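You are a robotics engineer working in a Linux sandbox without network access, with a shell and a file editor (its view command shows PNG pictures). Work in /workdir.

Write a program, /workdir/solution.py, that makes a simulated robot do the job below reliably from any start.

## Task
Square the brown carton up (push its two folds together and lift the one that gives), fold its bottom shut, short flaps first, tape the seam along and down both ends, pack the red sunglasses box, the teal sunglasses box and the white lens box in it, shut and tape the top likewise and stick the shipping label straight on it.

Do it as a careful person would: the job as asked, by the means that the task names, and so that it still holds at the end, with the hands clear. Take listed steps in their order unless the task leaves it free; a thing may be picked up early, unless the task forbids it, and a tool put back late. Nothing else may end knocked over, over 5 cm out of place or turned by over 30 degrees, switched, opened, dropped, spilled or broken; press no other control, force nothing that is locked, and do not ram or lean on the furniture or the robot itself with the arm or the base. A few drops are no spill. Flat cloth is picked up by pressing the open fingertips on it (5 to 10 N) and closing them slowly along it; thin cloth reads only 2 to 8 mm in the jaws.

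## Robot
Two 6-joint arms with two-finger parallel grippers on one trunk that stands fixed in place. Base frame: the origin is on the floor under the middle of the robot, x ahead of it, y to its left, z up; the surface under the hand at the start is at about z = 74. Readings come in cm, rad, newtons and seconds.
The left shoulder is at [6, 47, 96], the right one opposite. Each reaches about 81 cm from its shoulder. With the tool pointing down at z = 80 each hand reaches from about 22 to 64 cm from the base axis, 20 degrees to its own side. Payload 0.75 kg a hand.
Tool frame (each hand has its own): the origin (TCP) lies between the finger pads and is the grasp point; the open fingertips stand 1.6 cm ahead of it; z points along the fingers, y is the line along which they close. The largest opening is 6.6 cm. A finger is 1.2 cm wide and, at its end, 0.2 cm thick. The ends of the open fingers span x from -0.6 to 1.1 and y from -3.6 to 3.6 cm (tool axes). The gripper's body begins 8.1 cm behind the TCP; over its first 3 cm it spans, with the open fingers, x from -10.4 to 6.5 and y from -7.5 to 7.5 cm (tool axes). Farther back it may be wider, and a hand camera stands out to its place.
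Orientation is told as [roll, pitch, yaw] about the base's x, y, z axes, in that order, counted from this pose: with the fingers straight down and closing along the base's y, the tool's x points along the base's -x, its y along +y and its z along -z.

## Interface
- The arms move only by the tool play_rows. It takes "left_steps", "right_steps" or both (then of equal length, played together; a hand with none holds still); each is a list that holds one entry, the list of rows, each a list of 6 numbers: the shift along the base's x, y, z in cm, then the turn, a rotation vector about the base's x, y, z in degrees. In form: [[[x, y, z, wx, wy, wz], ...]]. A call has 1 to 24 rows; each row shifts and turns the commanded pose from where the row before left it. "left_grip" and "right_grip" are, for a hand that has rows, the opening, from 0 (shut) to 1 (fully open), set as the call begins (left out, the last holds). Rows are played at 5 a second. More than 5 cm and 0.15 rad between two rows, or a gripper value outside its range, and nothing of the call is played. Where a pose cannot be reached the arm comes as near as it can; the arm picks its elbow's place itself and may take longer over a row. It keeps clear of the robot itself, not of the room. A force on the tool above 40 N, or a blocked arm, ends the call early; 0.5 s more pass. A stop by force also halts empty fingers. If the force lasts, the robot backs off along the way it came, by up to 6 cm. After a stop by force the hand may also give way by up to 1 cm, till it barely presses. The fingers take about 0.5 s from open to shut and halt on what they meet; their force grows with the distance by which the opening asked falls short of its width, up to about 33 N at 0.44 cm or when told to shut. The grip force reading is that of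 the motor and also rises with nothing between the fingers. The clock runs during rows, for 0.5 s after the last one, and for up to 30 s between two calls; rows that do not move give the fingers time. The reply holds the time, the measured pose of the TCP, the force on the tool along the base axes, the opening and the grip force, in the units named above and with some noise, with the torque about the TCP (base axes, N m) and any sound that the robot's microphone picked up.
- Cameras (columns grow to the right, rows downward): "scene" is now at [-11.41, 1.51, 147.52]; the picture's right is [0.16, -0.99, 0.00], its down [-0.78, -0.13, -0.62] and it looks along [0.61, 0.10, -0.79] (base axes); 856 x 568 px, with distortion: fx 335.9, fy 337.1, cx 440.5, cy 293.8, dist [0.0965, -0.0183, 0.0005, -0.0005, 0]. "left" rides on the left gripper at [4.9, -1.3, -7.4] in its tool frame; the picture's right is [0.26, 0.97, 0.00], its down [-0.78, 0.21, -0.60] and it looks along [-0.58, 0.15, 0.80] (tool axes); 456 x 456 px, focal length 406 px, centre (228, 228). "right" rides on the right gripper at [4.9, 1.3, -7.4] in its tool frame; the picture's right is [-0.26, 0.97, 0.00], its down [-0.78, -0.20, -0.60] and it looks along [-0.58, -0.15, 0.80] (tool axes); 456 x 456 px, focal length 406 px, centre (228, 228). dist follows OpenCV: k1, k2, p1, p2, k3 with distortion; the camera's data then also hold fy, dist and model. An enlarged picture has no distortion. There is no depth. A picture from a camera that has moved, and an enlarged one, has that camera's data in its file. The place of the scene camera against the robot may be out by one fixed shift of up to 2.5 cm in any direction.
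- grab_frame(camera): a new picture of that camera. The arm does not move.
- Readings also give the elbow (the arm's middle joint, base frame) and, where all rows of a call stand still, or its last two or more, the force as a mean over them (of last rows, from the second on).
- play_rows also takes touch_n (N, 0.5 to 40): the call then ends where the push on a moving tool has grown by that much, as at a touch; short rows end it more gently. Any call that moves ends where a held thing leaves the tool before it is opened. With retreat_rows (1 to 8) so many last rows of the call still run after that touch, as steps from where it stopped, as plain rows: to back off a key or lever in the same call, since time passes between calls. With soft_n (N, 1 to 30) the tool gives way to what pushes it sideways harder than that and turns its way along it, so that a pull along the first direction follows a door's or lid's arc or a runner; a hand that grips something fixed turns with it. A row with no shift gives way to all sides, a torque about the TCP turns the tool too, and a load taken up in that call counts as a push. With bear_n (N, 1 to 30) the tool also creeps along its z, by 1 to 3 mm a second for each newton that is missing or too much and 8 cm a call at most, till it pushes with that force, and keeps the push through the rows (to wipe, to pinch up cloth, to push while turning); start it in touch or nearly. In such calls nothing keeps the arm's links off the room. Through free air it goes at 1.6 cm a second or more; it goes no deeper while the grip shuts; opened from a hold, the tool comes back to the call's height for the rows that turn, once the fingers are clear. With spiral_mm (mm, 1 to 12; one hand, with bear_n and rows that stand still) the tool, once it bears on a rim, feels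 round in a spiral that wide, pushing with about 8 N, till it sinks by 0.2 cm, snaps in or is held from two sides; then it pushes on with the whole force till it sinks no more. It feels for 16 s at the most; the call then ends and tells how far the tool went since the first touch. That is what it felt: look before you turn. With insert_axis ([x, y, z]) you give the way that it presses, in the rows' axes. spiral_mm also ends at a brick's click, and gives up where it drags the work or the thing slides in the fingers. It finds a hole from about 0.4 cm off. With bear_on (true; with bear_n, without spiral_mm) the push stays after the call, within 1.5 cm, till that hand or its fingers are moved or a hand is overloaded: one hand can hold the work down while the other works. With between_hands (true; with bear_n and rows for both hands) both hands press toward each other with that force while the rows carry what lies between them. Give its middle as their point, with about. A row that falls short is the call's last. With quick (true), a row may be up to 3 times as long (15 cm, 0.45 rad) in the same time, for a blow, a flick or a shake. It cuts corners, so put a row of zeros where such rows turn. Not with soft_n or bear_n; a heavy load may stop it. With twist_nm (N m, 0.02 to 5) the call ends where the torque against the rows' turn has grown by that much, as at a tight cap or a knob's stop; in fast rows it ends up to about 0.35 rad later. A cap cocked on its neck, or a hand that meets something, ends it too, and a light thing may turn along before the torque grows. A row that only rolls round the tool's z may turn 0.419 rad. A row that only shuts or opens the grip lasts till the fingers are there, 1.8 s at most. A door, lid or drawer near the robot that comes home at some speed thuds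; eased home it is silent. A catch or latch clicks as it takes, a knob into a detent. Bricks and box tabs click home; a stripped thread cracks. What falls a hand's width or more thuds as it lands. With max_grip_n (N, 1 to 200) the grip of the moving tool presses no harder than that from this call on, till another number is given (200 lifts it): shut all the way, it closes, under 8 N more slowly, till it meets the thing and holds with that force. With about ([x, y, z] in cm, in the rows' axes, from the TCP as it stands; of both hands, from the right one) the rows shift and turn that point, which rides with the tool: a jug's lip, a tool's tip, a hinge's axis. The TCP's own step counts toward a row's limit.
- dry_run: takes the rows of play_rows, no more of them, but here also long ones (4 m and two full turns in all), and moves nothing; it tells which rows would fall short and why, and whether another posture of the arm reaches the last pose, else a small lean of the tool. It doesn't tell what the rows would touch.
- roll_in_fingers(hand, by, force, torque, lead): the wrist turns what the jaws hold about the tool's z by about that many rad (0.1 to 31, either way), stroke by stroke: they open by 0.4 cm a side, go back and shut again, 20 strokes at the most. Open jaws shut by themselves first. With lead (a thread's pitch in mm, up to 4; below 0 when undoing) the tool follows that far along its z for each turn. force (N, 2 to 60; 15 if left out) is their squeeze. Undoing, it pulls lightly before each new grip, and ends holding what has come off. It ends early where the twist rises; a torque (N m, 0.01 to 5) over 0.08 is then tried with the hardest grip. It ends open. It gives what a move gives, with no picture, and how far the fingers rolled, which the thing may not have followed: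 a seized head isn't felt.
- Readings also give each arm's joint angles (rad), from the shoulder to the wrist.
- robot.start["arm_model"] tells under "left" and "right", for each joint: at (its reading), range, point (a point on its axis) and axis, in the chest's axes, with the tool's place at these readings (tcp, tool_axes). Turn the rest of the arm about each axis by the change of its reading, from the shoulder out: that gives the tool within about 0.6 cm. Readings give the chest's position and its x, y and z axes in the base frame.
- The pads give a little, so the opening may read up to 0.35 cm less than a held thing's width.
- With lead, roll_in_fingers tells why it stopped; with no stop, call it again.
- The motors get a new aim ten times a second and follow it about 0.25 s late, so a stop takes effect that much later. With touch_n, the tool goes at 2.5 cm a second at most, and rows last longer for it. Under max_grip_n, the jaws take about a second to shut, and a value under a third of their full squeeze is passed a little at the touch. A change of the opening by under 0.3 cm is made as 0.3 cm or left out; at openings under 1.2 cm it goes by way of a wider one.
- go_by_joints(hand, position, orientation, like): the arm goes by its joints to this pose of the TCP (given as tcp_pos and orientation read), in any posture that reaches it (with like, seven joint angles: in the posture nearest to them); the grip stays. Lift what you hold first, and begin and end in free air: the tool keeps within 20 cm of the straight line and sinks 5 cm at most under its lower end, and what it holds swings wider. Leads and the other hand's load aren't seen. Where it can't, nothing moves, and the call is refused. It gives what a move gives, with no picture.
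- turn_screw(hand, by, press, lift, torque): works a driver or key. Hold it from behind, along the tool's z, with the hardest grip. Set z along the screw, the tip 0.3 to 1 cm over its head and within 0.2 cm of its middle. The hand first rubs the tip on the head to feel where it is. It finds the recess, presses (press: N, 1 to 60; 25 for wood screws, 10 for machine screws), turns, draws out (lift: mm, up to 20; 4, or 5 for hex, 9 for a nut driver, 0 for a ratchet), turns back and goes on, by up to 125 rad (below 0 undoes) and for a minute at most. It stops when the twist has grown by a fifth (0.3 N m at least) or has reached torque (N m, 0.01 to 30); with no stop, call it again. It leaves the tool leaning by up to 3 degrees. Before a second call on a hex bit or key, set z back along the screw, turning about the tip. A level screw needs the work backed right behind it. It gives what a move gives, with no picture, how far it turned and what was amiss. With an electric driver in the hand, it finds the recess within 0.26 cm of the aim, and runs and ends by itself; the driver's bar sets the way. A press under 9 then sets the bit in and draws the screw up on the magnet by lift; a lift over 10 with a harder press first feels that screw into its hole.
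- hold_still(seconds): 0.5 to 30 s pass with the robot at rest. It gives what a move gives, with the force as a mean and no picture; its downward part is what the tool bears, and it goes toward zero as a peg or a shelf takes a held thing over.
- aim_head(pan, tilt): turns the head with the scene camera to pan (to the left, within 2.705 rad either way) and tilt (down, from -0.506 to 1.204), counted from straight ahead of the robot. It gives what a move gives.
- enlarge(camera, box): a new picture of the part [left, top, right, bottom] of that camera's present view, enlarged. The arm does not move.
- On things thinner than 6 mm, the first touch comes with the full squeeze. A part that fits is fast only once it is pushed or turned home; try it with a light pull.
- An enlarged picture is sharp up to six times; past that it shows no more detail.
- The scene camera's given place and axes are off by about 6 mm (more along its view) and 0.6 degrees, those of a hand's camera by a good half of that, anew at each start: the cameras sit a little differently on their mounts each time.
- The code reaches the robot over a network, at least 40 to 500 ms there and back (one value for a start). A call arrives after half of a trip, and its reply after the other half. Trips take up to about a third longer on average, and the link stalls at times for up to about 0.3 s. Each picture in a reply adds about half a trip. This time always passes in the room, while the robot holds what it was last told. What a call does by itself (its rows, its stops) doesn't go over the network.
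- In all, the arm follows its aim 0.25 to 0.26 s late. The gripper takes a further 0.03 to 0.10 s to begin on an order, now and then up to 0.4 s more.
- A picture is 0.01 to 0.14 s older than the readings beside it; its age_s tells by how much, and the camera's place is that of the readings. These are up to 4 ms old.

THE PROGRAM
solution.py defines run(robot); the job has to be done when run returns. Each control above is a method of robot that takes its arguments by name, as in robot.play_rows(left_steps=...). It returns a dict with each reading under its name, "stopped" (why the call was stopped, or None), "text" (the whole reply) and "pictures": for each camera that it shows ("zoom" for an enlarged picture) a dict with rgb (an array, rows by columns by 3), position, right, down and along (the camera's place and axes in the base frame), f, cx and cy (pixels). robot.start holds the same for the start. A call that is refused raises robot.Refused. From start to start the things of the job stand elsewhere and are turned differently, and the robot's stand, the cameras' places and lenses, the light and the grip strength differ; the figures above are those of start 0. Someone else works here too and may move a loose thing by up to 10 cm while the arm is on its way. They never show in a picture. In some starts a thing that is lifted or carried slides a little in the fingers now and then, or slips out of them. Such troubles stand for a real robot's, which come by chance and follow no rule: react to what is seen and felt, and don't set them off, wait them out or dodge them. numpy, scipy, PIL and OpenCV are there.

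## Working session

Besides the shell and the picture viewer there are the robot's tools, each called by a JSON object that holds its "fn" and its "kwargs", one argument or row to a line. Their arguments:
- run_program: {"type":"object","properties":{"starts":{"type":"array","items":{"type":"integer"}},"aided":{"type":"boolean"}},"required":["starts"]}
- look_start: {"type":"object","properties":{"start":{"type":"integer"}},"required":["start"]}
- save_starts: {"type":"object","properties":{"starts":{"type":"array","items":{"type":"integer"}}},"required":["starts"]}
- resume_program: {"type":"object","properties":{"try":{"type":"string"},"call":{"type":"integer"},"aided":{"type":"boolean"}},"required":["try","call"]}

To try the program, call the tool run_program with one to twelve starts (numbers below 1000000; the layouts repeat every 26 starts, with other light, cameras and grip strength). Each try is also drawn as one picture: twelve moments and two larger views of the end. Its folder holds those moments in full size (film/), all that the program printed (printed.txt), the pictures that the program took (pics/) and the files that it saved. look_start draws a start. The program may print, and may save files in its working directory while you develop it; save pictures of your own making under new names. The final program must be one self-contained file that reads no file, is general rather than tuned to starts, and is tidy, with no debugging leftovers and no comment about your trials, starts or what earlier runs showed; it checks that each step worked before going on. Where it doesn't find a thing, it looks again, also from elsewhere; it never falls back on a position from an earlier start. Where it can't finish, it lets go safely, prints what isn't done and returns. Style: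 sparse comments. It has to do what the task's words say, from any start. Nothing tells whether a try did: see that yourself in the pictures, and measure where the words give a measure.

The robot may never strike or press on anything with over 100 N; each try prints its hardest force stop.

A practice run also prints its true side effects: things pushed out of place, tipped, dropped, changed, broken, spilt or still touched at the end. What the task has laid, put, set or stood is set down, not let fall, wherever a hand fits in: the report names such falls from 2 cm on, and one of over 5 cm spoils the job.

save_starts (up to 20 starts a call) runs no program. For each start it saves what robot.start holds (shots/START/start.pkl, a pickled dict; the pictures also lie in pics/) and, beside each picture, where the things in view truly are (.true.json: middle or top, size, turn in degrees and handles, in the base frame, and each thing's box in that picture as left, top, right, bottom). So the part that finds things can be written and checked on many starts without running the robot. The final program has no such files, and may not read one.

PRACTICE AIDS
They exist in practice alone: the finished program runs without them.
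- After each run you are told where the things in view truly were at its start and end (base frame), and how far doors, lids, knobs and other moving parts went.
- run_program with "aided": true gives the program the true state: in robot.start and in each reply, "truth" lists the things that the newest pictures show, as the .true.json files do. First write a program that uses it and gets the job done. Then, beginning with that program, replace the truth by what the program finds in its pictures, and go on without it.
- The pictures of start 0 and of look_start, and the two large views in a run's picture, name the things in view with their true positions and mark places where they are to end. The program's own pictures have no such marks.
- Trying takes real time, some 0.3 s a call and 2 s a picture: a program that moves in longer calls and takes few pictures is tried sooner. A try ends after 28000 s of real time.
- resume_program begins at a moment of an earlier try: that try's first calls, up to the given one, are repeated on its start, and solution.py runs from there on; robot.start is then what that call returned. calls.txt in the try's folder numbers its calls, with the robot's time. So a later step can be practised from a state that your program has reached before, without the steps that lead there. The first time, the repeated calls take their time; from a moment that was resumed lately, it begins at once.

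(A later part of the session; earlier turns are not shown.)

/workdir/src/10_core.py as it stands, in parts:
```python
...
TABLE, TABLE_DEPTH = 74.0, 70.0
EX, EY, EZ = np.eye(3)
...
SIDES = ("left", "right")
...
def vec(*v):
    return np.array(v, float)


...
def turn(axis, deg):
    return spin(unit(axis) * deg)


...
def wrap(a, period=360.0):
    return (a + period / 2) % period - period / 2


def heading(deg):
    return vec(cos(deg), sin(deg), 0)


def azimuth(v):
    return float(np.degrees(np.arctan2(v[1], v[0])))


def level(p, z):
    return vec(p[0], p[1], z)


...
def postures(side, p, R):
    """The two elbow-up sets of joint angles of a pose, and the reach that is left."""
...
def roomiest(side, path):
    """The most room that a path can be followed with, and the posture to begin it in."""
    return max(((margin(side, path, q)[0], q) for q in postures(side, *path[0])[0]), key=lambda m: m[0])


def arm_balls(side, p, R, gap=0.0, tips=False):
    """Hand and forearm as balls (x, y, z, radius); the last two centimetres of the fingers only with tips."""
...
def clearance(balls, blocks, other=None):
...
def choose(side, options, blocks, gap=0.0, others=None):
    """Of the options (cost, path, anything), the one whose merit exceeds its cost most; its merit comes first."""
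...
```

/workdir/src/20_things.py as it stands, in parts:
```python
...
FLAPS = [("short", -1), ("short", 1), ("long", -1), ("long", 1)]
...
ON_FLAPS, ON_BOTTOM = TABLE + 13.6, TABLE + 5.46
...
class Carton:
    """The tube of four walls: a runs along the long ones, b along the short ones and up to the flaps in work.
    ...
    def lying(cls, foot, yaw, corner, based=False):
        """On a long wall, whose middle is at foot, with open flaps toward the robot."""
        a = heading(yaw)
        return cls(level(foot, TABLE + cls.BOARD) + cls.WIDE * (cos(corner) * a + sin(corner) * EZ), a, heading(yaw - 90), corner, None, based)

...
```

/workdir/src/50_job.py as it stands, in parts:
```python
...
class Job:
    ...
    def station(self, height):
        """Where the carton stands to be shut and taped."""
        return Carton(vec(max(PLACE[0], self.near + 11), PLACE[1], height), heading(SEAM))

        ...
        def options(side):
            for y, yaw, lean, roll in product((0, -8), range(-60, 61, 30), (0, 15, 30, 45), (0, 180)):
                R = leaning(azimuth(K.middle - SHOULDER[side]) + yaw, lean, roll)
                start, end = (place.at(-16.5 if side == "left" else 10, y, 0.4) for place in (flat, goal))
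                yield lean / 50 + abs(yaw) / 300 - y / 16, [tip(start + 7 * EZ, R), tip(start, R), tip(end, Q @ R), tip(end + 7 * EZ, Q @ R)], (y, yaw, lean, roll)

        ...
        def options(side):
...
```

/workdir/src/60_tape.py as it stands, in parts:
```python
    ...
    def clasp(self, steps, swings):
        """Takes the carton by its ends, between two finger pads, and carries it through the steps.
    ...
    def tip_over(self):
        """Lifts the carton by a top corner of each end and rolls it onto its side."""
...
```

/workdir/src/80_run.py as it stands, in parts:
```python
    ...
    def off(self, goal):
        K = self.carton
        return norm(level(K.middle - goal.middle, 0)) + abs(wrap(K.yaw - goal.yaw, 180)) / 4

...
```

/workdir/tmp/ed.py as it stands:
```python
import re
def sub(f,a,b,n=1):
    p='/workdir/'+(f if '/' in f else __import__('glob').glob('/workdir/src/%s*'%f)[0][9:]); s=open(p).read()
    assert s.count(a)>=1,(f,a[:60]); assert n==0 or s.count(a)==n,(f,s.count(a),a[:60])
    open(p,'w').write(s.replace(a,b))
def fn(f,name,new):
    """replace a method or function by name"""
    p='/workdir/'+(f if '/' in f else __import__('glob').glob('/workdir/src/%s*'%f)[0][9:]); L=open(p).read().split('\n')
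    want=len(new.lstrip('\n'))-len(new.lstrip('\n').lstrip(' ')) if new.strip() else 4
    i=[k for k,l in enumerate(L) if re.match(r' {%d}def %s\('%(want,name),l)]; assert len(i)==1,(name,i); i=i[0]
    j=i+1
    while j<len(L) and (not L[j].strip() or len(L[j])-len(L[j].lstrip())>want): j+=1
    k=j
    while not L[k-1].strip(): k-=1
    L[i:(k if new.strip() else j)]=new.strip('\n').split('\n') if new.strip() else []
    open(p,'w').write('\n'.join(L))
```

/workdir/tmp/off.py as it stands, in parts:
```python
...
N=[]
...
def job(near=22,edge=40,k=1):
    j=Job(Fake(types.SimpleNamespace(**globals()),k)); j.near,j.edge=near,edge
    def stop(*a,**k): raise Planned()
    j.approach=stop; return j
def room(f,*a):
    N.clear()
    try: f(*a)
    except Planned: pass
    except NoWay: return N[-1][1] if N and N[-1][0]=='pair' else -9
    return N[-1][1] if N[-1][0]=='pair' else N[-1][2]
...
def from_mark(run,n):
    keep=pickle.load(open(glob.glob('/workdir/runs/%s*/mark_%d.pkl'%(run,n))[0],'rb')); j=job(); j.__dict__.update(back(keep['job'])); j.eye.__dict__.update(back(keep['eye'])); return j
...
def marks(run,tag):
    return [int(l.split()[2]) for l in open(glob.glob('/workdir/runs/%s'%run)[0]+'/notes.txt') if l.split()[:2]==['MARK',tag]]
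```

```bash
cd /workdir && awk '$1>=88 && $1<=142' runs/101_start10/log.txt | sed -E 's/play_ +//; s/STOP stopped in row ([0-9]+).*asked.*/STOP\1/; s/ +/ /g' | cut -c1-110; grep -n "def mishap" -A8 src/*.py; python3 tmp/pp.py 3 500 101.10:83 101.10:94 101.10:125
```

```text
88 enlar {'camera': 'scene'} 
89 {'left_grip': 1.0} L d[ 0. 0. -0.] tip[ 27. 52.2 106. ] F[-0. 1. 1.] g6.6 
90 L d[ 13.9 -26.8 -24. ] tip[40.7 25.8 81.7] F[-2. 2. 1.] g6.6 
91 L d[-0.1 0. -1.5] tip[41.1 25.6 80.6] F[0. 0. 2.] g6.6 
92 L d[-0.1 -0.1 -0.8] tip[41. 25.5 79.8] F[ 1. -0. 1.] g6.6 
93 {'touch_n': 9} L d[-0.2 0.1 -5.5] tip[41. 25.5 78.1] F[-0. 1. 6.] g6.6 STOP7
94 {'touch_n': 14} L d[-0.2 0.1 -4.8] tip[41.5 24.9 78. ] F[-0. 0. 7.] g6.6 STOP7
95 enlar {'camera': 'scene'} 
96 L d[ 0.1 -0. 3. ] tip[41. 25.4 79.7] F[-0. 1. -2.] g6.6 
97 L d[ 0. 0.7 -2.2] tip[41.8 25.5 79.4] F[ 2. -0. 1.] g6.6 
98 L d[-0.8 0.5 -0.6] tip[40.9 26.1 78.4] F[ 1. -0. 1.] g6.6 
99 {'touch_n': 9} L d[-0.1 0.1 -4.1] tip[41.1 25.9 78. ] F[-0. 1. 6.] g6.6 STOP5
100 {'touch_n': 14} L d[-0.2 0.1 -4.7] tip[41.7 25.6 78. ] F[ 2. -0. 6.] g6.6 STOP6
101 L d[ 0.1 -0. 3. ] tip[41.2 25.9 79.8] F[ 1. -1. -2.] g6.6 
102 L d[ 0.7 -1.7 -2.2] tip[42.1 24.2 79. ] F[-2. 1. 1.] g6.6 
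103 L d[-1.1 0.6 -0.2] tip[41.3 24.7 78.1] F[ 2. -1. -1.] g6.6 
104 {'touch_n': 9} L d[-0.1 0.1 -3.9] tip[41.6 24.2 77.9] F[ 0. -1. 6.] g6.6 STOP6
105 {'touch_n': 14} L d[-0.2 0.1 -4.7] tip[42. 23.3 77.3] F[ 2. -1. 2.] g6.6 STOP7
106 {'touch_n': 14} L d[-0.1 0.1 -4.1] tip[42.5 23. 77.3] F[ 0. -0. 4.] g6.6 STOP7
107 L d[ 0.1 -0. 3. ] tip[42. 23.3 79.1] F[-0. -0. -2.] g6.6 
108 L d[ 1.1 1.2 -1.6] tip[43.4 24.2 79.1] F[-2. 0. 1.] g6.6 
109 L d[-1.1 1.1 -0.1] tip[42.4 25.2 78. ] F[ 3. -3. -0.] g6.6 
110 {'touch_n': 9} L d[-0.1 0. -3.8] tip[43. 24.9 77.9] F[-0. 1. 6.] g6.6 STOP7
111 {'touch_n': 14} L d[-0.2 0.1 -4.7] tip[43.6 24.5 77.9] F[-0. 0. 6.] g6.6 STOP7
112 L d[ 0.1 -0. 3. ] tip[43.2 24.8 79.6] F[-1. -1. -2.] g6.6 
113 L d[ 1. -3.4 -2.2] tip[44.5 21.4 79. ] F[-2. 2. 1.] g6.6 
114 L d[-1.2 1. -0. ] tip[43.9 21.8 78.7] F[ 4. -3. 5.] g6.5 
115 {'touch_n': 9} L d[-0.2 0.1 -4.5] tip[43.8 21.8 78.7] F[-2. 0. 4.] g6.6 STOP4
116 {'touch_n': 14} L d[-0.2 0.1 -5.5] tip[44.3 21.5 78.7] F[-0. -1. 6.] g6.5 STOP6
117 L d[ 0.1 -0. 3. ] tip[43.9 21.9 80.3] F[-1. -0. -2.] g6.6 
118 L d[ 0.3 -0.1 7.9] tip[44.4 21.4 88.2] F[-1. -0. -2.] g6.6 
119 {'left_grip': 1.0} L d[ 0. -0. 0.] tip[44.4 21.4 88.2] F[-1. 1. -2.] g6.6 
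120 {'right_grip': 0.45} R d[ 0. -0. -0.] tip[ 26.5 -50.8 106.7] F[-1. 1. 0.] g3.0 
121 L d[-13.1 27.2 15.4] tip[ 32.3 48.3 105.4] F[2. 1. 2.] g6.6 
122 go_by {'hand': 'left'} L d[0 0 0] tip[ 27.1 52. 104.8] F[-1. -0. -1.] g6.6 
123 R d[-0. 0. 0.] tip[ 26.5 -50.8 106.7] F[ 1. -0. 1.] g3.0 
124 L d[0. 0. 0.] tip[ 27. 52.2 104.8] F[-0. 0. -0.] g6.6 
125 R d[0. 0. 0.] tip[ 26.5 -50.8 106.7] F[-0. 0. 0.] g3.0 
126 enlar {'camera': 'scene'} 
127 grab_ {'camera': 'scene'} 
128 enlar {'camera': 'scene'} 
129 grab_ {'camera': 'scene'} 
130 enlar {'camera': 'scene'} 
131 grab_ {'camera': 'scene'} 
132 enlar {'camera': 'scene'} 
133 enlar {'camera': 'scene'} 
134 enlar {'camera': 'scene'} 
135 L d[ 15.7 -27.7 -24. ] tip[42.3 24.9 80.7] F[-4. 2. 0.] g6.6 
136 L d[-0.1 0. -1.5] tip[42.6 24.6 79.5] F[-1. 0. 1.] g6.6 
137 L d[ 0.1 -0.1 0.2] tip[42.6 24.6 79.5] F[-2. 1. 0.] g6.6 
138 {'touch_n': 9} L d[-0.2 0.1 -5.3] tip[42.8 24.5 78.1] F[-1. 1. 5.] g6.6 STOP7
139 {'touch_n': 14} L d[-0.2 0.1 -4.9] tip[43.1 23.3 77.9] F[ 1. -0. 5.] g6.6 STOP8
140 {'touch_n': 14} L d[-0.2 0.1 -4.7] tip[43.5 23. 77.3] F[-1. -0. 5.] g6.6 STOP8
141 {'touch_n': 14} L d[-0.1 0.1 -4.2] tip[43.8 22.9 74.1] F[-1. 0. 10.] g6.6 
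142 enlar {'camera': 'scene'} 
src/10_core.py:29:def mishap(why):
src/10_core.py-30-    return (Slipped if "left the tool" in why else Trouble if "force" in why else NoWay)(why)
src/10_core.py-31-
src/10_core.py-32-
src/10_core.py-33-# ---------------------------------------------------------------- geometry
src/10_core.py-34-
src/10_core.py-35-def vec(*v):
src/10_core.py-36-    return np.array(v, float)
src/10_core.py-37-
```

```bash
cd /workdir && sed -n 330,500p src/50_job.py
```

```text
        upright = Carton.lying(K.foot - a, K.yaw, 84).blocks()
        options = []
        for yaw, lean, roll in product(range(-60, 61, 20), (18, 25, 32, 39, 46), range(0, 360, 15)):
            R = leaning(K.yaw + yaw, lean, roll)
            cost = 6 * max(0, abs(slope(R, a) + 0.15) - 0.08) + 8 * max(0, leading(R, a) - 0.22) + abs(yaw) / 200
            for more in (0, 10, 20):
                late = tip(stop, turn(K.up, -more) @ R)
                if cost < 2.5 and clearance(arm_balls("left", *late), upright) > -0.3:
                    options.append((cost + more / 60, [tip(stop + 8 * EZ, R), tip(stop, R), late], (yaw, lean, roll, round(slope(R, a), 2), round(leading(R, a), 2))))
                    break
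        left, _ = self.plan("left", options, self.around("carton"))

        def lifting(t):
            R = leaning(K.yaw + 180, np.interp(t, [15, 50, 80], [23, 45, 52]))
            return tip(crease + np.interp(t, [10, 45], [14.3, 15.3]) * (cos(t) * a + sin(t) * EZ), R)

        R = lifting(0)[1]
        self.approach({"right": [tip(start + 9 * EZ, R), tip(start, R), lifting(50), lifting(85)], "left": left}, 0)
        rig.move({"left": shifted(left[1], 2 * EZ), "right": tip(start + 2.5 * EZ, R)}, speed=8)
        ground = [rig.touch(side, -5 * EZ) for side in SIDES]
        if any(p is None or abs(p[2] - TABLE) > 1.6 for p in ground):
            raise Trouble("no table beside the carton")
        self.eye.calibrate(*SIDES)
        if K.corner > 24:
            return rig.nudge("right", 6 * a + 10 * EZ, speed=8)
        floor, lift, heights = rig.tip("right")[2], 0.1, [0.33, 0.43, 0.25, 0.38]

        def lag():
            return (rig.pose("right")[0] - rig.aim["right"][0]) @ a

        def span():
            return norm(rig.tip("right") - rig.tip("left"))

        def gaping():
            return self.eye.carton(Carton.lying(K.foot, K.yaw, 25)).corner > 20

        for _ in range(14):
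            ready = tip(level(start, floor + lift), R)
            rig.move({"right": [tip(level(start, floor - 0.8), R), ready]}, speed=2)
            rig.nudge("right", -6.3 * a, speed=3)
            for _ in range(2):
                if K.corner <= 7 and lag() < 1.0 and rig.tip("right")[2] < floor + 0.5:
                    rig.nudge("right", -a, speed=3)
            pushed, above, blocked = rig.aim["right"], rig.tip("right")[2] - floor, lag() > 1.0
            note("push", round(above, 2), round(lag(), 2))
            if K.corner > 7 or blocked and -0.12 < above - heights[0] < 0.17:
                flat = span()
                rig.move({"right": [shifted(pushed, 4 * EZ), lifting(25), lifting(35)]}, speed=3)
                note("lift", round(lag(), 2), round(flat, 1), round(span() - flat, 2), rig.force("right"))
                if span() < flat - 0.7 and lag() > 0.25 or (K.corner > 7 or span() < flat - 0.7) and gaping():
                    break
                rig.move({"right": [shifted(lifting(25), 3 * a), shifted(ready, 3 * EZ)]}, speed=5)
                heights.append(heights.pop(0))
            elif not blocked:
                rig.move({"right": [shifted(pushed, 2 * EZ), shifted(ready, 2 * EZ)]}, speed=5)
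            lift += np.clip(heights[0] - above, -0.6, 0.35)
            rig.move({"right": ready}, speed=3)
        else:
            return rig.move({side: shifted(rig.aim[side], 8 * EZ) for side in SIDES})
        crease = crease + ((rig.tip("left") - crease) @ a + 24.2) * a
        late = shifted(left[2], rig.aim["left"][0] - left[1][0] + 0.4 * a)
        rig.move({"right": lifting(48)}, speed=5)
        rig.move({"right": lifting(60), "left": late}, speed=5)
        rig.move({"right": arc(lifting, 60, 86)}, speed=5)
        self.eye.show("opened")
        rig.wait(10)
        rig.move({"right": arc(lifting, 86, 24)}, speed=8)
        rig.move({"right": [shifted(lifting(14), 5 * a + EZ), shifted(lifting(14), 6 * a + 10 * EZ)]}, speed=8)
        self.carton = Carton.lying(K.foot, K.yaw, 24)
        self.done.append("open")

    def stand_up(self, goals):
        """Takes the lying carton by its upper flap and stands it on end at one of the goals. A thin tube is first raised against the left fingers."""
        K, rig = self.carton, self.rig
        a, n, out, thin = K.a, K.up, 5.8, K.corner < 65
        foot = K.foot + thin * min(0.0, (rig.tip("left") - K.foot) @ a + 12.5) * a
        high = TABLE + (30.5 if thin else 26.5)
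        options = []
        for goal, dip, aside, k, along in product(goals, range(12, 70, 8), range(-15, 61, 15), (1, -1), (-5,) if thin else (0, 4, 8)):
            flat = tool(turn(EZ, aside) @ -n, k * EZ)

            def held(t, dip, rise=0.0):
                crease = Carton.lying(foot, K.yaw, t).on_flap("long", 1, 0, 0, along) + (rise - 0.2) * EZ
                return crease + out * (cos(dip) * n + sin(dip) * EZ), turn(a, -dip) @ flat

            grip, R = K.on_flap("long", 1, 0, out, along) - 0.2 * EZ, turn(a, -dip) @ flat
            grip[2] = max(grip[2], TABLE + 1.2 - 1.6 * R[2, 2] + 3.6 * abs(R[2, 1]) + 0.55 * abs(R[2, 0]))
            stood = goal.on_flap("long", 1, 0, out, along), goal.axes @ K.axes.T @ flat
            raising = [held(36, (dip + 16) / 2), held(50, 16), held(65, 12, 0.5), held(84, 12, 1)] if thin else [held(K.corner, dip)]
            swung = level(raising[-1][0] + 0.3 * (stood[0] - raising[-1][0]), high), turn(a, -50) @ flat
            path = [(grip + 4.6 * n + 7 * EZ, R), (grip + 4.6 * n, R), (grip, R), held(K.corner, dip), *raising,
                    shifted(raising[-1], 5 * EZ), swung, (level(stood[0], high), stood[1]), shifted(stood, 2.5 * EZ), stood]
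            body = clearance(arm_balls("right", *path[1], OPEN)[6:], K.blocks())
            cost = dip / 16 + abs(aside) / 120 + along / 15 + goals.index(goal) / 4 + 2 * max(0, 0.6 - body)
            options.append((cost, path, goal, (dip, aside, k, along, round(body, 1), goal.middle, goal.yaw)))
        path, goal, _ = self.plan("right", options, self.around("carton"), OPEN)
        self.approach({"right": path}, OPEN)
        rig.move({"right": path[1]}, speed=7)
        rig.settle("right", path[1][0])
        lag = rig.aim["right"][0] - path[1][0]
        rig.move({"right": shifted(path[2], lag)}, speed=5)
        self.eye.show("before pinch")
        self.pinch({"right": shifted(path[3], lag)})
        if thin:
            rig.move({"right": path[4:-5]}, speed=6)
            rig.wait(3)
            self.eye.show("raised")
            rig.move({"left": [shifted(rig.aim["left"], 1.5 * EZ - a), shifted(rig.aim["left"], 10 * EZ - 8 * a)], "right": path[-5]})
            self.rest("left")
        rig.move({"right": path[-5:-2]}, speed=10, turning=25)
        self.eye.show("hanging")
        rig.move({"right": path[-2]}, speed=6)
        rig.touch("right", -4.5 * EZ)
        self.eye.show("standing")
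        rig.grip("right", 3.0)
        rig.move({"right": backed(rig.aim["right"], 7)})
        self.carton = goal

    # ------------------------------------------------------------ the flaps

    def ends(self, kind, K=None):
        """Which of two opposite flaps falls to which hand."""
        K = K or self.carton
        k = max((-1, 1), key=lambda k: K.hinge(kind, k)[0][1] - 0.3 * K.hinge(kind, k)[0][0])
        return {"left": (kind, k), "right": (kind, -k)}

    def pair(self, options, blocks, gap):
        """Paths for both hands that keep clear of each other; options gives those of one hand."""
        plans = []
        for first, second in (SIDES, SIDES[::-1]):
            one = choose(first, options(first), blocks, gap)
            two = choose(second, options(second), blocks, gap, [arm_balls(first, *pose, gap) for pose in one[1]])
            plans.append((min(one[0], two[0]), {first: one[1:], second: two[1:]}))
            if plans[-1][0] > 0.8:
                break
        room, plan = max(plans, key=lambda p: p[0])
        note("pair", round(room, 2), [plan[s][-1] for s in SIDES])
        if room < -0.3:
            raise NoWay("the arms find no way to work together there")
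        return plan

    def square(self, goal):
        """Takes the open tube by its short flaps, bends its corners past square if it is still thin, and sets it down square."""
        K, rig, flaps = self.carton, self.rig, self.ends("short")
        yaw, over, error = K.yaw + wrap(goal.yaw - K.yaw, 180), K.corner < 72, np.clip(K.corner - 90, -12, 12)
        error *= not over and abs(error) > 4

        def stage(t, corner, lift):
            middle = level(K.middle + t * (goal.middle - K.middle), K.middle[2] + lift)
            return Carton(middle, heading(K.yaw + t * (yaw - K.yaw)), EZ, corner)

        high = 5 if norm(level(goal.middle - K.middle, 0)) + abs(yaw - K.yaw) / 5 > 3 or over else 1.5
        stages = [stage(0, K.corner, 0), stage(0, K.corner, high)]
        if over:
            stages += [stage(0, c, high) for c in np.linspace(K.corner, 134, 6)[1:]] + [stage(0.2, 110, high)]
        stages += [stage(t, 90 - error, high) for t in (0.5, 1)] + [stage(1, 90 - error, 0)]

        def options(side):
            for lean, aside, q in product((0, 8, 16), range(-40, 41, 10), (1, -1)):
                path = []
                for C in stages:
                    _, u, half = C.hinge(*flaps[side])
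                    R = tool(sin(lean) * u - cos(lean) * EZ + np.tan(np.radians(aside)) * unit(half), q * (cos(lean) * u + sin(lean) * EZ))
                    path.append((C.on_flap(*flaps[side], -lean, 6.9) + 0.18 * u, R))
                astride = tip(K.on_flap(*flaps[side], K.flaps[flaps[side]], 5.3) + 0.4 * K.hinge(*flaps[side])[1], path[0][1])
                yield lean / 16 + abs(aside) / 60, [shifted(astride, 6 * EZ), astride] + path + [backed(path[-1], 5.5)], (lean, aside, q)

        plan = self.pair(options, self.around("carton"), 4.0)
        paths = {s: plan[s][0] for s in SIDES}
        self.approach(paths, 5.0)
        rig.move({s: paths[s][1] for s in SIDES}, speed=5)
```

```bash
cd /workdir && for s in 5 11; do echo == $s; awk '/MARK stand/{f=1} f' runs/101_start$s/notes.txt | grep -vE "plan left 2.0|carton |moved|show" | cut -c1-150 | head -$((s==5?22:44)); done; awk '/MARK turn_over/{f=1} f' runs/101_start8/notes.txt | head -5 | cut -c1-150
```

```text
== 5
   MARK stand 180 t=375
   LOOK 183 lies [ 49.5  -6.6 -94.4   2.    0.    0.    0.    0. ] | truth [48.7, -6.1, 74.2] -95.0 {rb0}
   calibrated [ 0.65 -1.83  0.31  0.21  0.19  0.5   1.21 -0.02 -0.18 -2.84  1.04 -0.09  1.23  0.13 -0.13 -2.48 -1.36  0.02] 27 0.06 [0.05 0.13]
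   push 0.21 1.67
   push 0.2 1.58
   push 0.35 1.56
   lift 0.8 41.3 -0.74 [ 1.2 -5.9 -0.4]
   plan right 1.57 (28, 60, -1, -5, 0.7, array([43. , -2. , 87.6]), -76.0)
   pinch [0.4]
   MARK stand 232 t=513
   LOOK 238 z88 [ 43.2  -2.3 -76.6  40.    1.    3.    5.   -4.4] | truth [36.4, 2.9, 87.6] -77.0 {bb-3, rb0, bw141}
   MARK shut 238 t=527
   LOOK 241 z88 [ 43.3  -2.5 -76.2  39.2  -2.2   0.2   0.7  -6.3] | truth [36.4, 2.9, 87.6] -77.0 {rb0}
   pair -0.57 [(16, 0, 1), (0, 20, 1)]
   TROUBLE 241 the arms find no way to work together there
   MARK shut 245 t=537
   LOOK 248 z88 [ 43.3  -2.4 -76.3  39.4  -1.9   3.7   4.3  -5.1] | truth [36.4, 2.9, 87.6] -77.0 {rb0}
   pair -0.57 [(16, 0, 1), (0, 20, 1)]
   TROUBLE 248 the arms find no way to work together there
   MARK shut 252 t=547
   LOOK 255 z88 [ 43.4  -2.3 -76.5  40.7  -0.9   1.3   5.   -3.6] | truth [36.4, 2.9, 87.6] -77.0 {rb0}
   pair -0.57 [(16, 0, 1), (0, 20, 1)]
== 11
   MARK stand 231 t=439
   LOOK 234 lies [ 51.  -12.1 -91.1   2.    0.    0.    0.    0. ] | truth [49.8, -11.4, 74.2] -90.0 {bb0, rb0}
   plan left 1.8 (20, 39, 90, -0.12, 0.16)
   calibrated [-0.33 -0.82  0.79  0.17  0.13 -0.5  -3.08  0.08  0.1   5.93 -3.82 -0.2   0.21 -0.07 -0.33 -0.96  0.49 -0.02] 26 0.06 [0.12 0.35]
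   push 0.0 1.44
   push -0.01 1.44
   push -0.0 1.41
   push 0.17 1.48
   push 0.24 1.44
   lift 1.21 41.1 -0.31 [-0.7 -8.1 -0.2]
   push 0.51 1.46
   lift 1.25 41.1 -0.29 [-1.3 -8.5 -0.9]
   push 0.21 1.52
   lift 1.27 41.1 -0.3 [-0.8 -8.1 -1.3]
   push 0.41 1.5
   lift 1.31 41.1 -0.22 [ 0.1 -7.7 -0.5]
   push 0.28 1.5
   lift 1.33 41.1 -0.23 [-1.1 -9.1  0. ]
   push 0.46 1.56
   lift 1.43 41.1 -0.2 [-0.9 -9.2 -1.5]
   push 0.45 1.61
   push 0.03 1.48
   push 0.15 1.55
   lift 1.29 41.1 -0.31 [-0.7 -8.4 -0.9]
   push 0.58 1.53
   MARK stand 304 t=645
   LOOK 310 lies [ 52.8  -9.9 -90.2   2.    0.    0.    0.    0. ] | truth [51.9, -9.9, 74.2] -90.0 {bb0, rb0}
   plan left 1.83 (20, 39, 90, -0.12, 0.16)
   calibrated [-0.32 -0.82  0.79  0.17  0.14 -0.5  -3.08  0.09  0.09  5.92 -3.82 -0.2   0.2  -0.03 -0.34 -0.96  0.5  -0.01] 26 0.06 [0.12 0.34]
   push -0.0 1.75
   push 0.02 1.58
   push 0.0 1.55
   push -0.0 1.54
   push 0.38 1.54
   lift 1.31 41.0 -0.32 [-0.8 -8.3 -0.9]
   push 0.45 1.59
   lift 0.96 41.0 -0.7 [-1.  -6.3 -2.1]
   plan right 2.0 (28, 60, -1, -5, 0.7, array([40.25, -2.  , 87.6 ]), -76.0)
   pinch [0.33]
   TROUBLE 373 stopped in row 3 (right hand): the held thing left the tool; the commanded pose is now the measured one
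   MARK stand 379 t=850
   LOOK 382 lies [ 48.4  -3.5 -64.6  39.9   0.    0.    0.    0. ] | truth [48.5, -3.3, 74.2] -64.0 {bb-72}
   plan left 1.97 (40, 39, 285, -0.07, 0.15)
   calibrated [-0.28 -0.82  0.8   0.16  0.18 -0.52 -3.11  0.13  0.07  5.84 -3.79 -0.16  0.14  0.06 -0.36 -0.97  0.53 -0.  ] 26 0.06 [0.14 0.27]
   MARK turn_over 619 t=1490
   carton 140 0.8
   LOOK 622 z88 [ 36.5 -14.3 -36.8  89.7  90.   90.   90.   90. ] | truth [31.8, -21.6, 87.6] -37.0 {ft1, fb90, lb90, rb90, rw88}
   pair -1.04 [(-30, 45, 1), (-60, 30, 1)]
   TROUBLE 622 the arms find no way to work together there
```

```bash
cd /workdir && awk '$1>=356 && $1<=374' runs/101_start11/log.txt | sed -E 's/play_ +//; s/STOP stopped in row ([0-9]+).*asked.*/STOP\1/; s/ +/ /g' | cut -c1-170; ls runs/101_start11/film | head -20 | tr '\n' ' '; python3 tmp/pp.py 3 600 101.11:356 101.11:366 101.11:380
```

```text
356 R d[4.6 0.2 0. ] tip[ 43.6 -18.1 81.2] F[-3. -1. 2.] g6.6 
357 enlar {'camera': 'scene'} 
358 {'right_grip': 0.0, 'max_grip_n': 200} R d[0.7 0. 2.7] tip[ 44.2 -18.2 82.5] F[-1. -1. -2.] g0.3 
359 R d[0. 0. 0.] tip[ 44.2 -18.2 82.5] F[-1. -2. -2.] g0.3 
360 R d[-1.6 13.5 9. ] tip[43.1 -4.8 92.8] F[-3. -4. 3.] g0.3 
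361 hold_ {'seconds': 3} L d[0 0 0] tip[54.5 6. 75.2] F[3. 3. 1.] g0.0 R d[0 0 0] tip[43.1 -4.7 92.9] F[-3. -3. 2.] g0.3 
362 L d[-0.8 7.8 10.1] tip[52.9 12.6 84. ] F[ 5. -3. -1.] g0.0 R d[-0. 0. 5.] tip[43.2 -4.7 95.5] F[ 0. -1. -3.] g0.2 
363 L d[ 3.5 19.3 36.5] tip[ 58.2 31.4 122.3] F[ 4. -0. 0.] g0.0 
364 go_by {'hand': 'left'} L d[0 0 0] tip[ 37.5 40.6 106.8] F[ 0. -0. 1.] g0.0 
365 L d[-11.6 10. -0.1] tip[ 26.4 50.7 106.3] F[3. 1. 1.] g0.0 
366 R d[4.1 4.2 5.9] tip[ 46.3 -0.6 104.4] F[-7. -9. 8.] g0.3 
367 R d[ 0. 0. -3.5] tip[ 45.4 0.1 102.7] F[-6. -5. 17.] g0.4 
368 {'touch_n': 7} R d[ 0. 0. -5.1] tip[ 44.1 0.9 100.1] F[-7. -5. 6.] g0.5 STOP8
369 {'touch_n': 12} R d[ 0. 0. -3.4] tip[43.8 1.3 99.5] F[-8. -5. 14.] g0.6 
370 {'touch_n': 12} R d[ 0. 0. -2.8] tip[43.5 1.7 98.8] F[-8. -1. 21.] g0.8 
371 {'touch_n': 12} R d[ 0. 0. -2.1] tip[43.7 1.9 98.2] F[-6. 0. 29.] g1.1 
372 {'right_grip': 0.45} R d[0. 0. 0.] tip[44.9 1. 95.9] F[-0. -0. 20.] g3.1 
373 R d[ 1.5 -5.9 3.5] tip[46.2 -5.1 94.2] F[-2. -0. 1.] g3.0 STOP stopped in row 3 (right hand): the held thing left the tool; the commanded pose is now the measured one
374 {'left_grip': 0.45} L d[ 0. 0. -0.] tip[ 26.2 50.7 106.2] F[-1. 0. -1.] g3.0 
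00_0s.png 01_50s.png 02_152s.png 03_203s.png 04_282s.png 05_350s.png 06_440s.png 07_493s.png 08_613s.png 09_764s.png 10_1054s.png 11_1178s.png 
```

View /workdir/tmp/m.png

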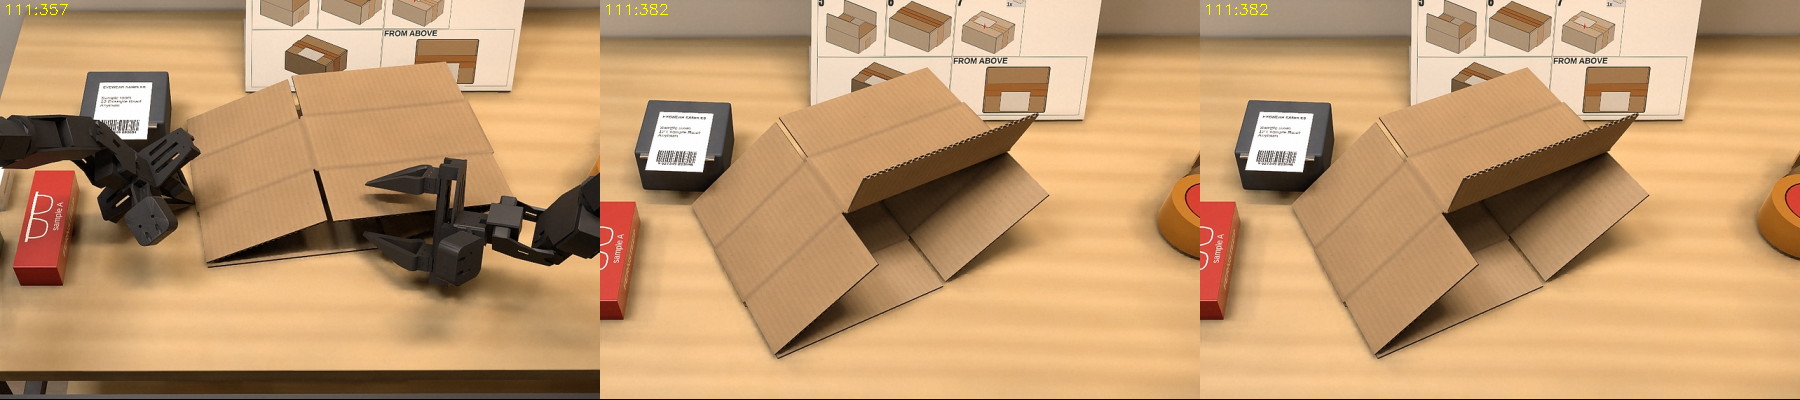

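```bash
cd /workdir && sed -n 500,520p src/50_job.py; cat > tmp/s5.py <<'E'
exec(open('/workdir/tmp/off.py').read())
def why(j,f,*a):
    def pair(options,blocks,gap):
        for side in SIDES:
            b=choose(side,options(side),blocks,gap); path=b[1]
            print('  ',side,round(b[0],2),b[-1],'spare',[round(postures(side,*p)[1],1) for p in path],'clear',[round(clearance(arm_balls(side,*p,gap),blocks),1) for p in path],'margin',round(roomiest(side,path)[0]))
        return Job.pair(j,options,blocks,gap)
    j.pair=pair; print(room(f,*a)); del j.pair
j=from_mark('101_start5',245); print(j.near,j.edge); why(j,j.square,j.station(ON_FLAPS))
j=from_mark('101_start8',marks('101_start8','turn_over')[1]); print(j.near,j.edge,{n:i.centre for n,i in j.items.items()}); why(j,j.tip_over)
E
python3 tmp/s5.py
```

```text
        rig.move({s: paths[s][1] for s in SIDES}, speed=5)
        for s in SIDES:
            rig.settle(s, paths[s][1][0])
        self.pinch({s: shifted(paths[s][2], rig.aim[s][0] - paths[s][1][0]) for s in SIDES})
        if over:
            rig.move({s: paths[s][3:9] for s in SIDES}, speed=8, turning=25)
            rig.wait(10)
            self.eye.show("over")
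        rig.move({s: paths[s][9 if over else 3:-2] for s in SIDES}, speed=8, turning=25)
        self.eye.show("carried")
        rig.move({s: paths[s][-2] for s in SIDES}, speed=4)
        self.eye.show("down")
        rig.move({s: rig.aim[s] for s in SIDES}, gaps=dict.fromkeys(SIDES, 4.5))
        rig.move({s: paths[s][-1] for s in SIDES})
        self.carton = stage(1, 90, 0)

    def fold(self):
        """Folds the short flaps against each other with the outer fingers' pads, so that the carton stays put."""
        K, rig, flaps, end, gap = self.carton, self.rig, self.ends("short"), 80, 5.0
        blocks = self.around("carton") + [K.flap(*f, t) for f, t in K.flaps.items() if f[0] == "long"]

30.0 45.5
   left -0.57 (16, 0, 1) spare [2.8, 5.5, 5.7, 3.5, 5.6, 7.4, 8.7, 9.3, 9.0, 8.3, 6.2, -0.2, 1.9, 0.9] clear [20.1, 20.3, 20.3, 20.2, 21.0, 21.7, 22.2, 22.4, 22.3, 22.1, 21.4, 19.2, 17.3, 19.9] margin -6
   right 2.0 (0, 20, 1) spare [2.7, 5.4, 5.5, 3.3, 5.2, 6.7, 7.7, 8.1, 7.7, 8.4, 8.9, 8.7, 11.1, 10.0] clear [20.0, 20.1, 20.2, 20.1, 20.8, 21.4, 21.8, 22.0, 21.8, 22.1, 21.0, 20.3, 22.4, 21.0] margin 23
-0.57
24.25 31.0 {'feeder': array([63.8, 13.8, 77.8]), 'red': array([33.7, 27.2, 76.1]), 'teal': array([53.8, 26.9, 76.1]), 'white': array([27.6, 18.4, 76. ]), 'gun': array([ 46.6, -62.4,  76.9])}
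   left 1.0 (-30, 45, 1) spare [5.5, 4.6, 3.1, 4.3, 3.6, 4.5, 8.2, 11.8, 15.5, 18.2, 22.1] clear [11.0, 7.0, 7.2, 11.4, 14.6, 14.7, 14.4, 14.8, 14.2, 12.6, 10.5] margin 10
   right -1.04 (-60, 30, 1) spare [16.0, 18.9, 20.9, 19.4, 16.8, 14.5, 11.8, 8.3, 4.8, 2.2, -0.6] clear [19.2, 15.2, 15.2, 20.6, 22.7, 21.3, 20.8, 19.1, 14.9, 11.3, 7.9] margin -10
-1.04
```

```bash
cd /workdir && cat > tmp/e103.py <<'E'
exec(open('/workdir/tmp/ed.py').read())
fn('60','tip_over','''    def tip_over(self, place, yaw):
        """Lifts the carton by a top corner of each end and rolls it onto its side, where it then lies at about this place and turn."""
        K = self.carton
        twist, back = wrap(yaw - K.yaw, 180), K.b * np.sign(K.b[0])
        away = turn(EZ, twist) @ back
        axis, edge = np.cross(EZ, away), level(place, TABLE) - 9.6 * away
        start = K.top - 6.3 * back - 2.3 * EZ
        over = [edge + turn(axis, t - 90) @ (16.8 * away + 15.2 * EZ) for t in (32, 45, 60, 76, 90)]
        steps = [(start, 0, 0), (start + 4 * EZ, 0, 0.25), (level((start + over[0]) / 2, over[0][2] + 1.5), twist / 2, 0.6), (over[0] + 1.5 * EZ, twist, 1)]
        self.clasp(steps + [(p, twist, 1) for p in over[1:]], (75, 60, 45, 30))
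        self.carton = Carton.lying(edge + 13.6 * away, azimuth(away) - 90, 90, True)
''')
E
python3 tmp/e103.py; cat > tmp/s6.py <<'E'
exec(open('/workdir/tmp/off.py').read())
from multiprocessing import Pool
def f(a):
    kx,kyaw,x,y,yaw=a
    j=job(kx-11,40); j.carton=Carton(vec(kx,-15,ON_FLAPS),heading(kyaw),EZ,90,dict.fromkeys(FLAPS,90.0))
    r=room(j.tip_over,vec(x,y,0),yaw); info=[p[1] for p in N[-1][2]]
    away=heading(yaw+90); j.carton=Carton.lying(vec(x,y,TABLE)+4*away,yaw,90,True)
    P,W=j.packing_place,j.station(ON_BOTTOM)
    r2=room(j.stand_up,[Carton(P.middle + t * (W.middle - P.middle), heading(P.yaw + t * wrap(W.yaw - P.yaw, 180))) for t in (0, 0.3, 0.6, 1)])
    return a,r,info,round(r2,1)
with Pool(2) as p:
    for r in p.imap(f,[(kx,-37,x,y,yaw) for kx in (37,41) for x,y in ((41,-14.3),(39,-15.5),(41,-12)) for yaw in (-37,-43,-49,-55)]): print(r,flush=True)
E
time python3 tmp/s6.py; grep -h -A1 "MARK turn_over" runs/101_start[0247]/notes.txt | grep -v MARK | head -0; for s in 0 2 4 7 9 12; do awk '/MARK turn_over/{f=1} /MARK fill/{f=0} f' runs/101_start$s/notes.txt | grep -E "LOOK|pair" | head -3 | cut -c1-62 | tr '\n' ' '; echo; done
```

```text
((37, -37, 41, -14.3, -37), -1.06, [45, 30], 1.0)
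((37, -37, 41, -14.3, -43), 1.3, [30, 30], 1.7)
((37, -37, 41, -14.3, -49), 1.01, [75, 30], 1.7)
((37, -37, 41, -14.3, -55), 1.4, [75, 45], 1.7)
((37, -37, 39, -15.5, -37), 1.13, [45, 30], 1.0)
((37, -37, 39, -15.5, -43), 1.63, [30, 30], 1.6)
((37, -37, 39, -15.5, -49), 1.21, [60, 45], 1.7)
((37, -37, 39, -15.5, -55), 1.31, [75, 45], 1.7)
((37, -37, 41, -12, -37), -1.59, [30, 30], 1.0)
((37, -37, 41, -12, -43), 1.09, [30, 30], 1.7)
((37, -37, 41, -12, -49), 0.88, [75, 30], 1.7)
((37, -37, 41, -12, -55), 1.29, [75, 45], 1.7)
((41, -37, 41, -14.3, -37), -1.06, [45, 30], 0.1)
((41, -37, 41, -14.3, -43), 1.3, [30, 30], 0.2)
((41, -37, 41, -14.3, -49), 1.03, [75, 30], 0.2)
((41, -37, 41, -14.3, -55), 1.46, [75, 45], 0.2)
((41, -37, 39, -15.5, -37), 1.13, [45, 30], 0.2)
((41, -37, 39, -15.5, -43), 1.56, [30, 30], 0.2)
((41, -37, 39, -15.5, -49), 1.21, [60, 45], 0.2)
((41, -37, 39, -15.5, -55), 1.34, [75, 45], 0.2)
((41, -37, 41, -12, -37), -1.59, [30, 30], 0.2)
((41, -37, 41, -12, -43), 1.09, [30, 30], 0.2)
((41, -37, 41, -12, -49), 0.91, [75, 30], 0.2)
((41, -37, 41, -12, -55), 1.35, [75, 45], 0.2)
   LOOK 487 z88 [ 37.  -14.4 -43.4  89.1  90.   90.   90.   90    pair 1.51 [(-45, 30, 1), (-60, 30, 1)]    LOOK 513 lies [ 44.2 -11.4 -45.9  90.    0.    0.    0.     
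   LOOK 510 z88 [ 38.4 -15.9 -44.7  89.2  90.   90.   90.   90    pair 1.04 [(-45, 75, -1), (-60, 30, 1)]    LOOK 536 z88 [ 49.3  -4.  -43.3  89.2  90.   90.   90.   90 
   LOOK 550 z88 [ 35.8 -13.7 -42.6  89.4  90.   90.   90.   90    pair 1.34 [(-45, 45, 1), (-60, 30, 1)]    LOOK 575 lies [ 46.1  -9.6 -42.3  90.    0.    0.    0.     
   LOOK 495 z88 [ 36.5 -14.1 -39.5  89.9  90.   90.   90.   90    pair 0.1 [(-30, 30, 1), (-60, 30, 1)]    LOOK 520 lies [ 43.9 -11.2 -41.1  90.    0.    0.    0.     
   LOOK 666 z88 [ 35.6 -13.6 -40.1  89.6  90.   90.   90.   90    pair 0.44 [(-30, 30, 1), (-60, 30, 1)]    LOOK 690 lies [ 43.6 -11.5 -41.3  90.    0.    0.    0.     
   LOOK 536 z88 [ 35.8 -13.9 -44.3  90.6  90.   90.   90.   90    pair 1.42 [(-45, 45, 1), (-60, 30, 1)]    LOOK 561 lies [ 45.3  -9.9 -45.   90.    0.    0.    0.     
real	0m21.320s
user	0m42.110s
sys	0m0.055s
```

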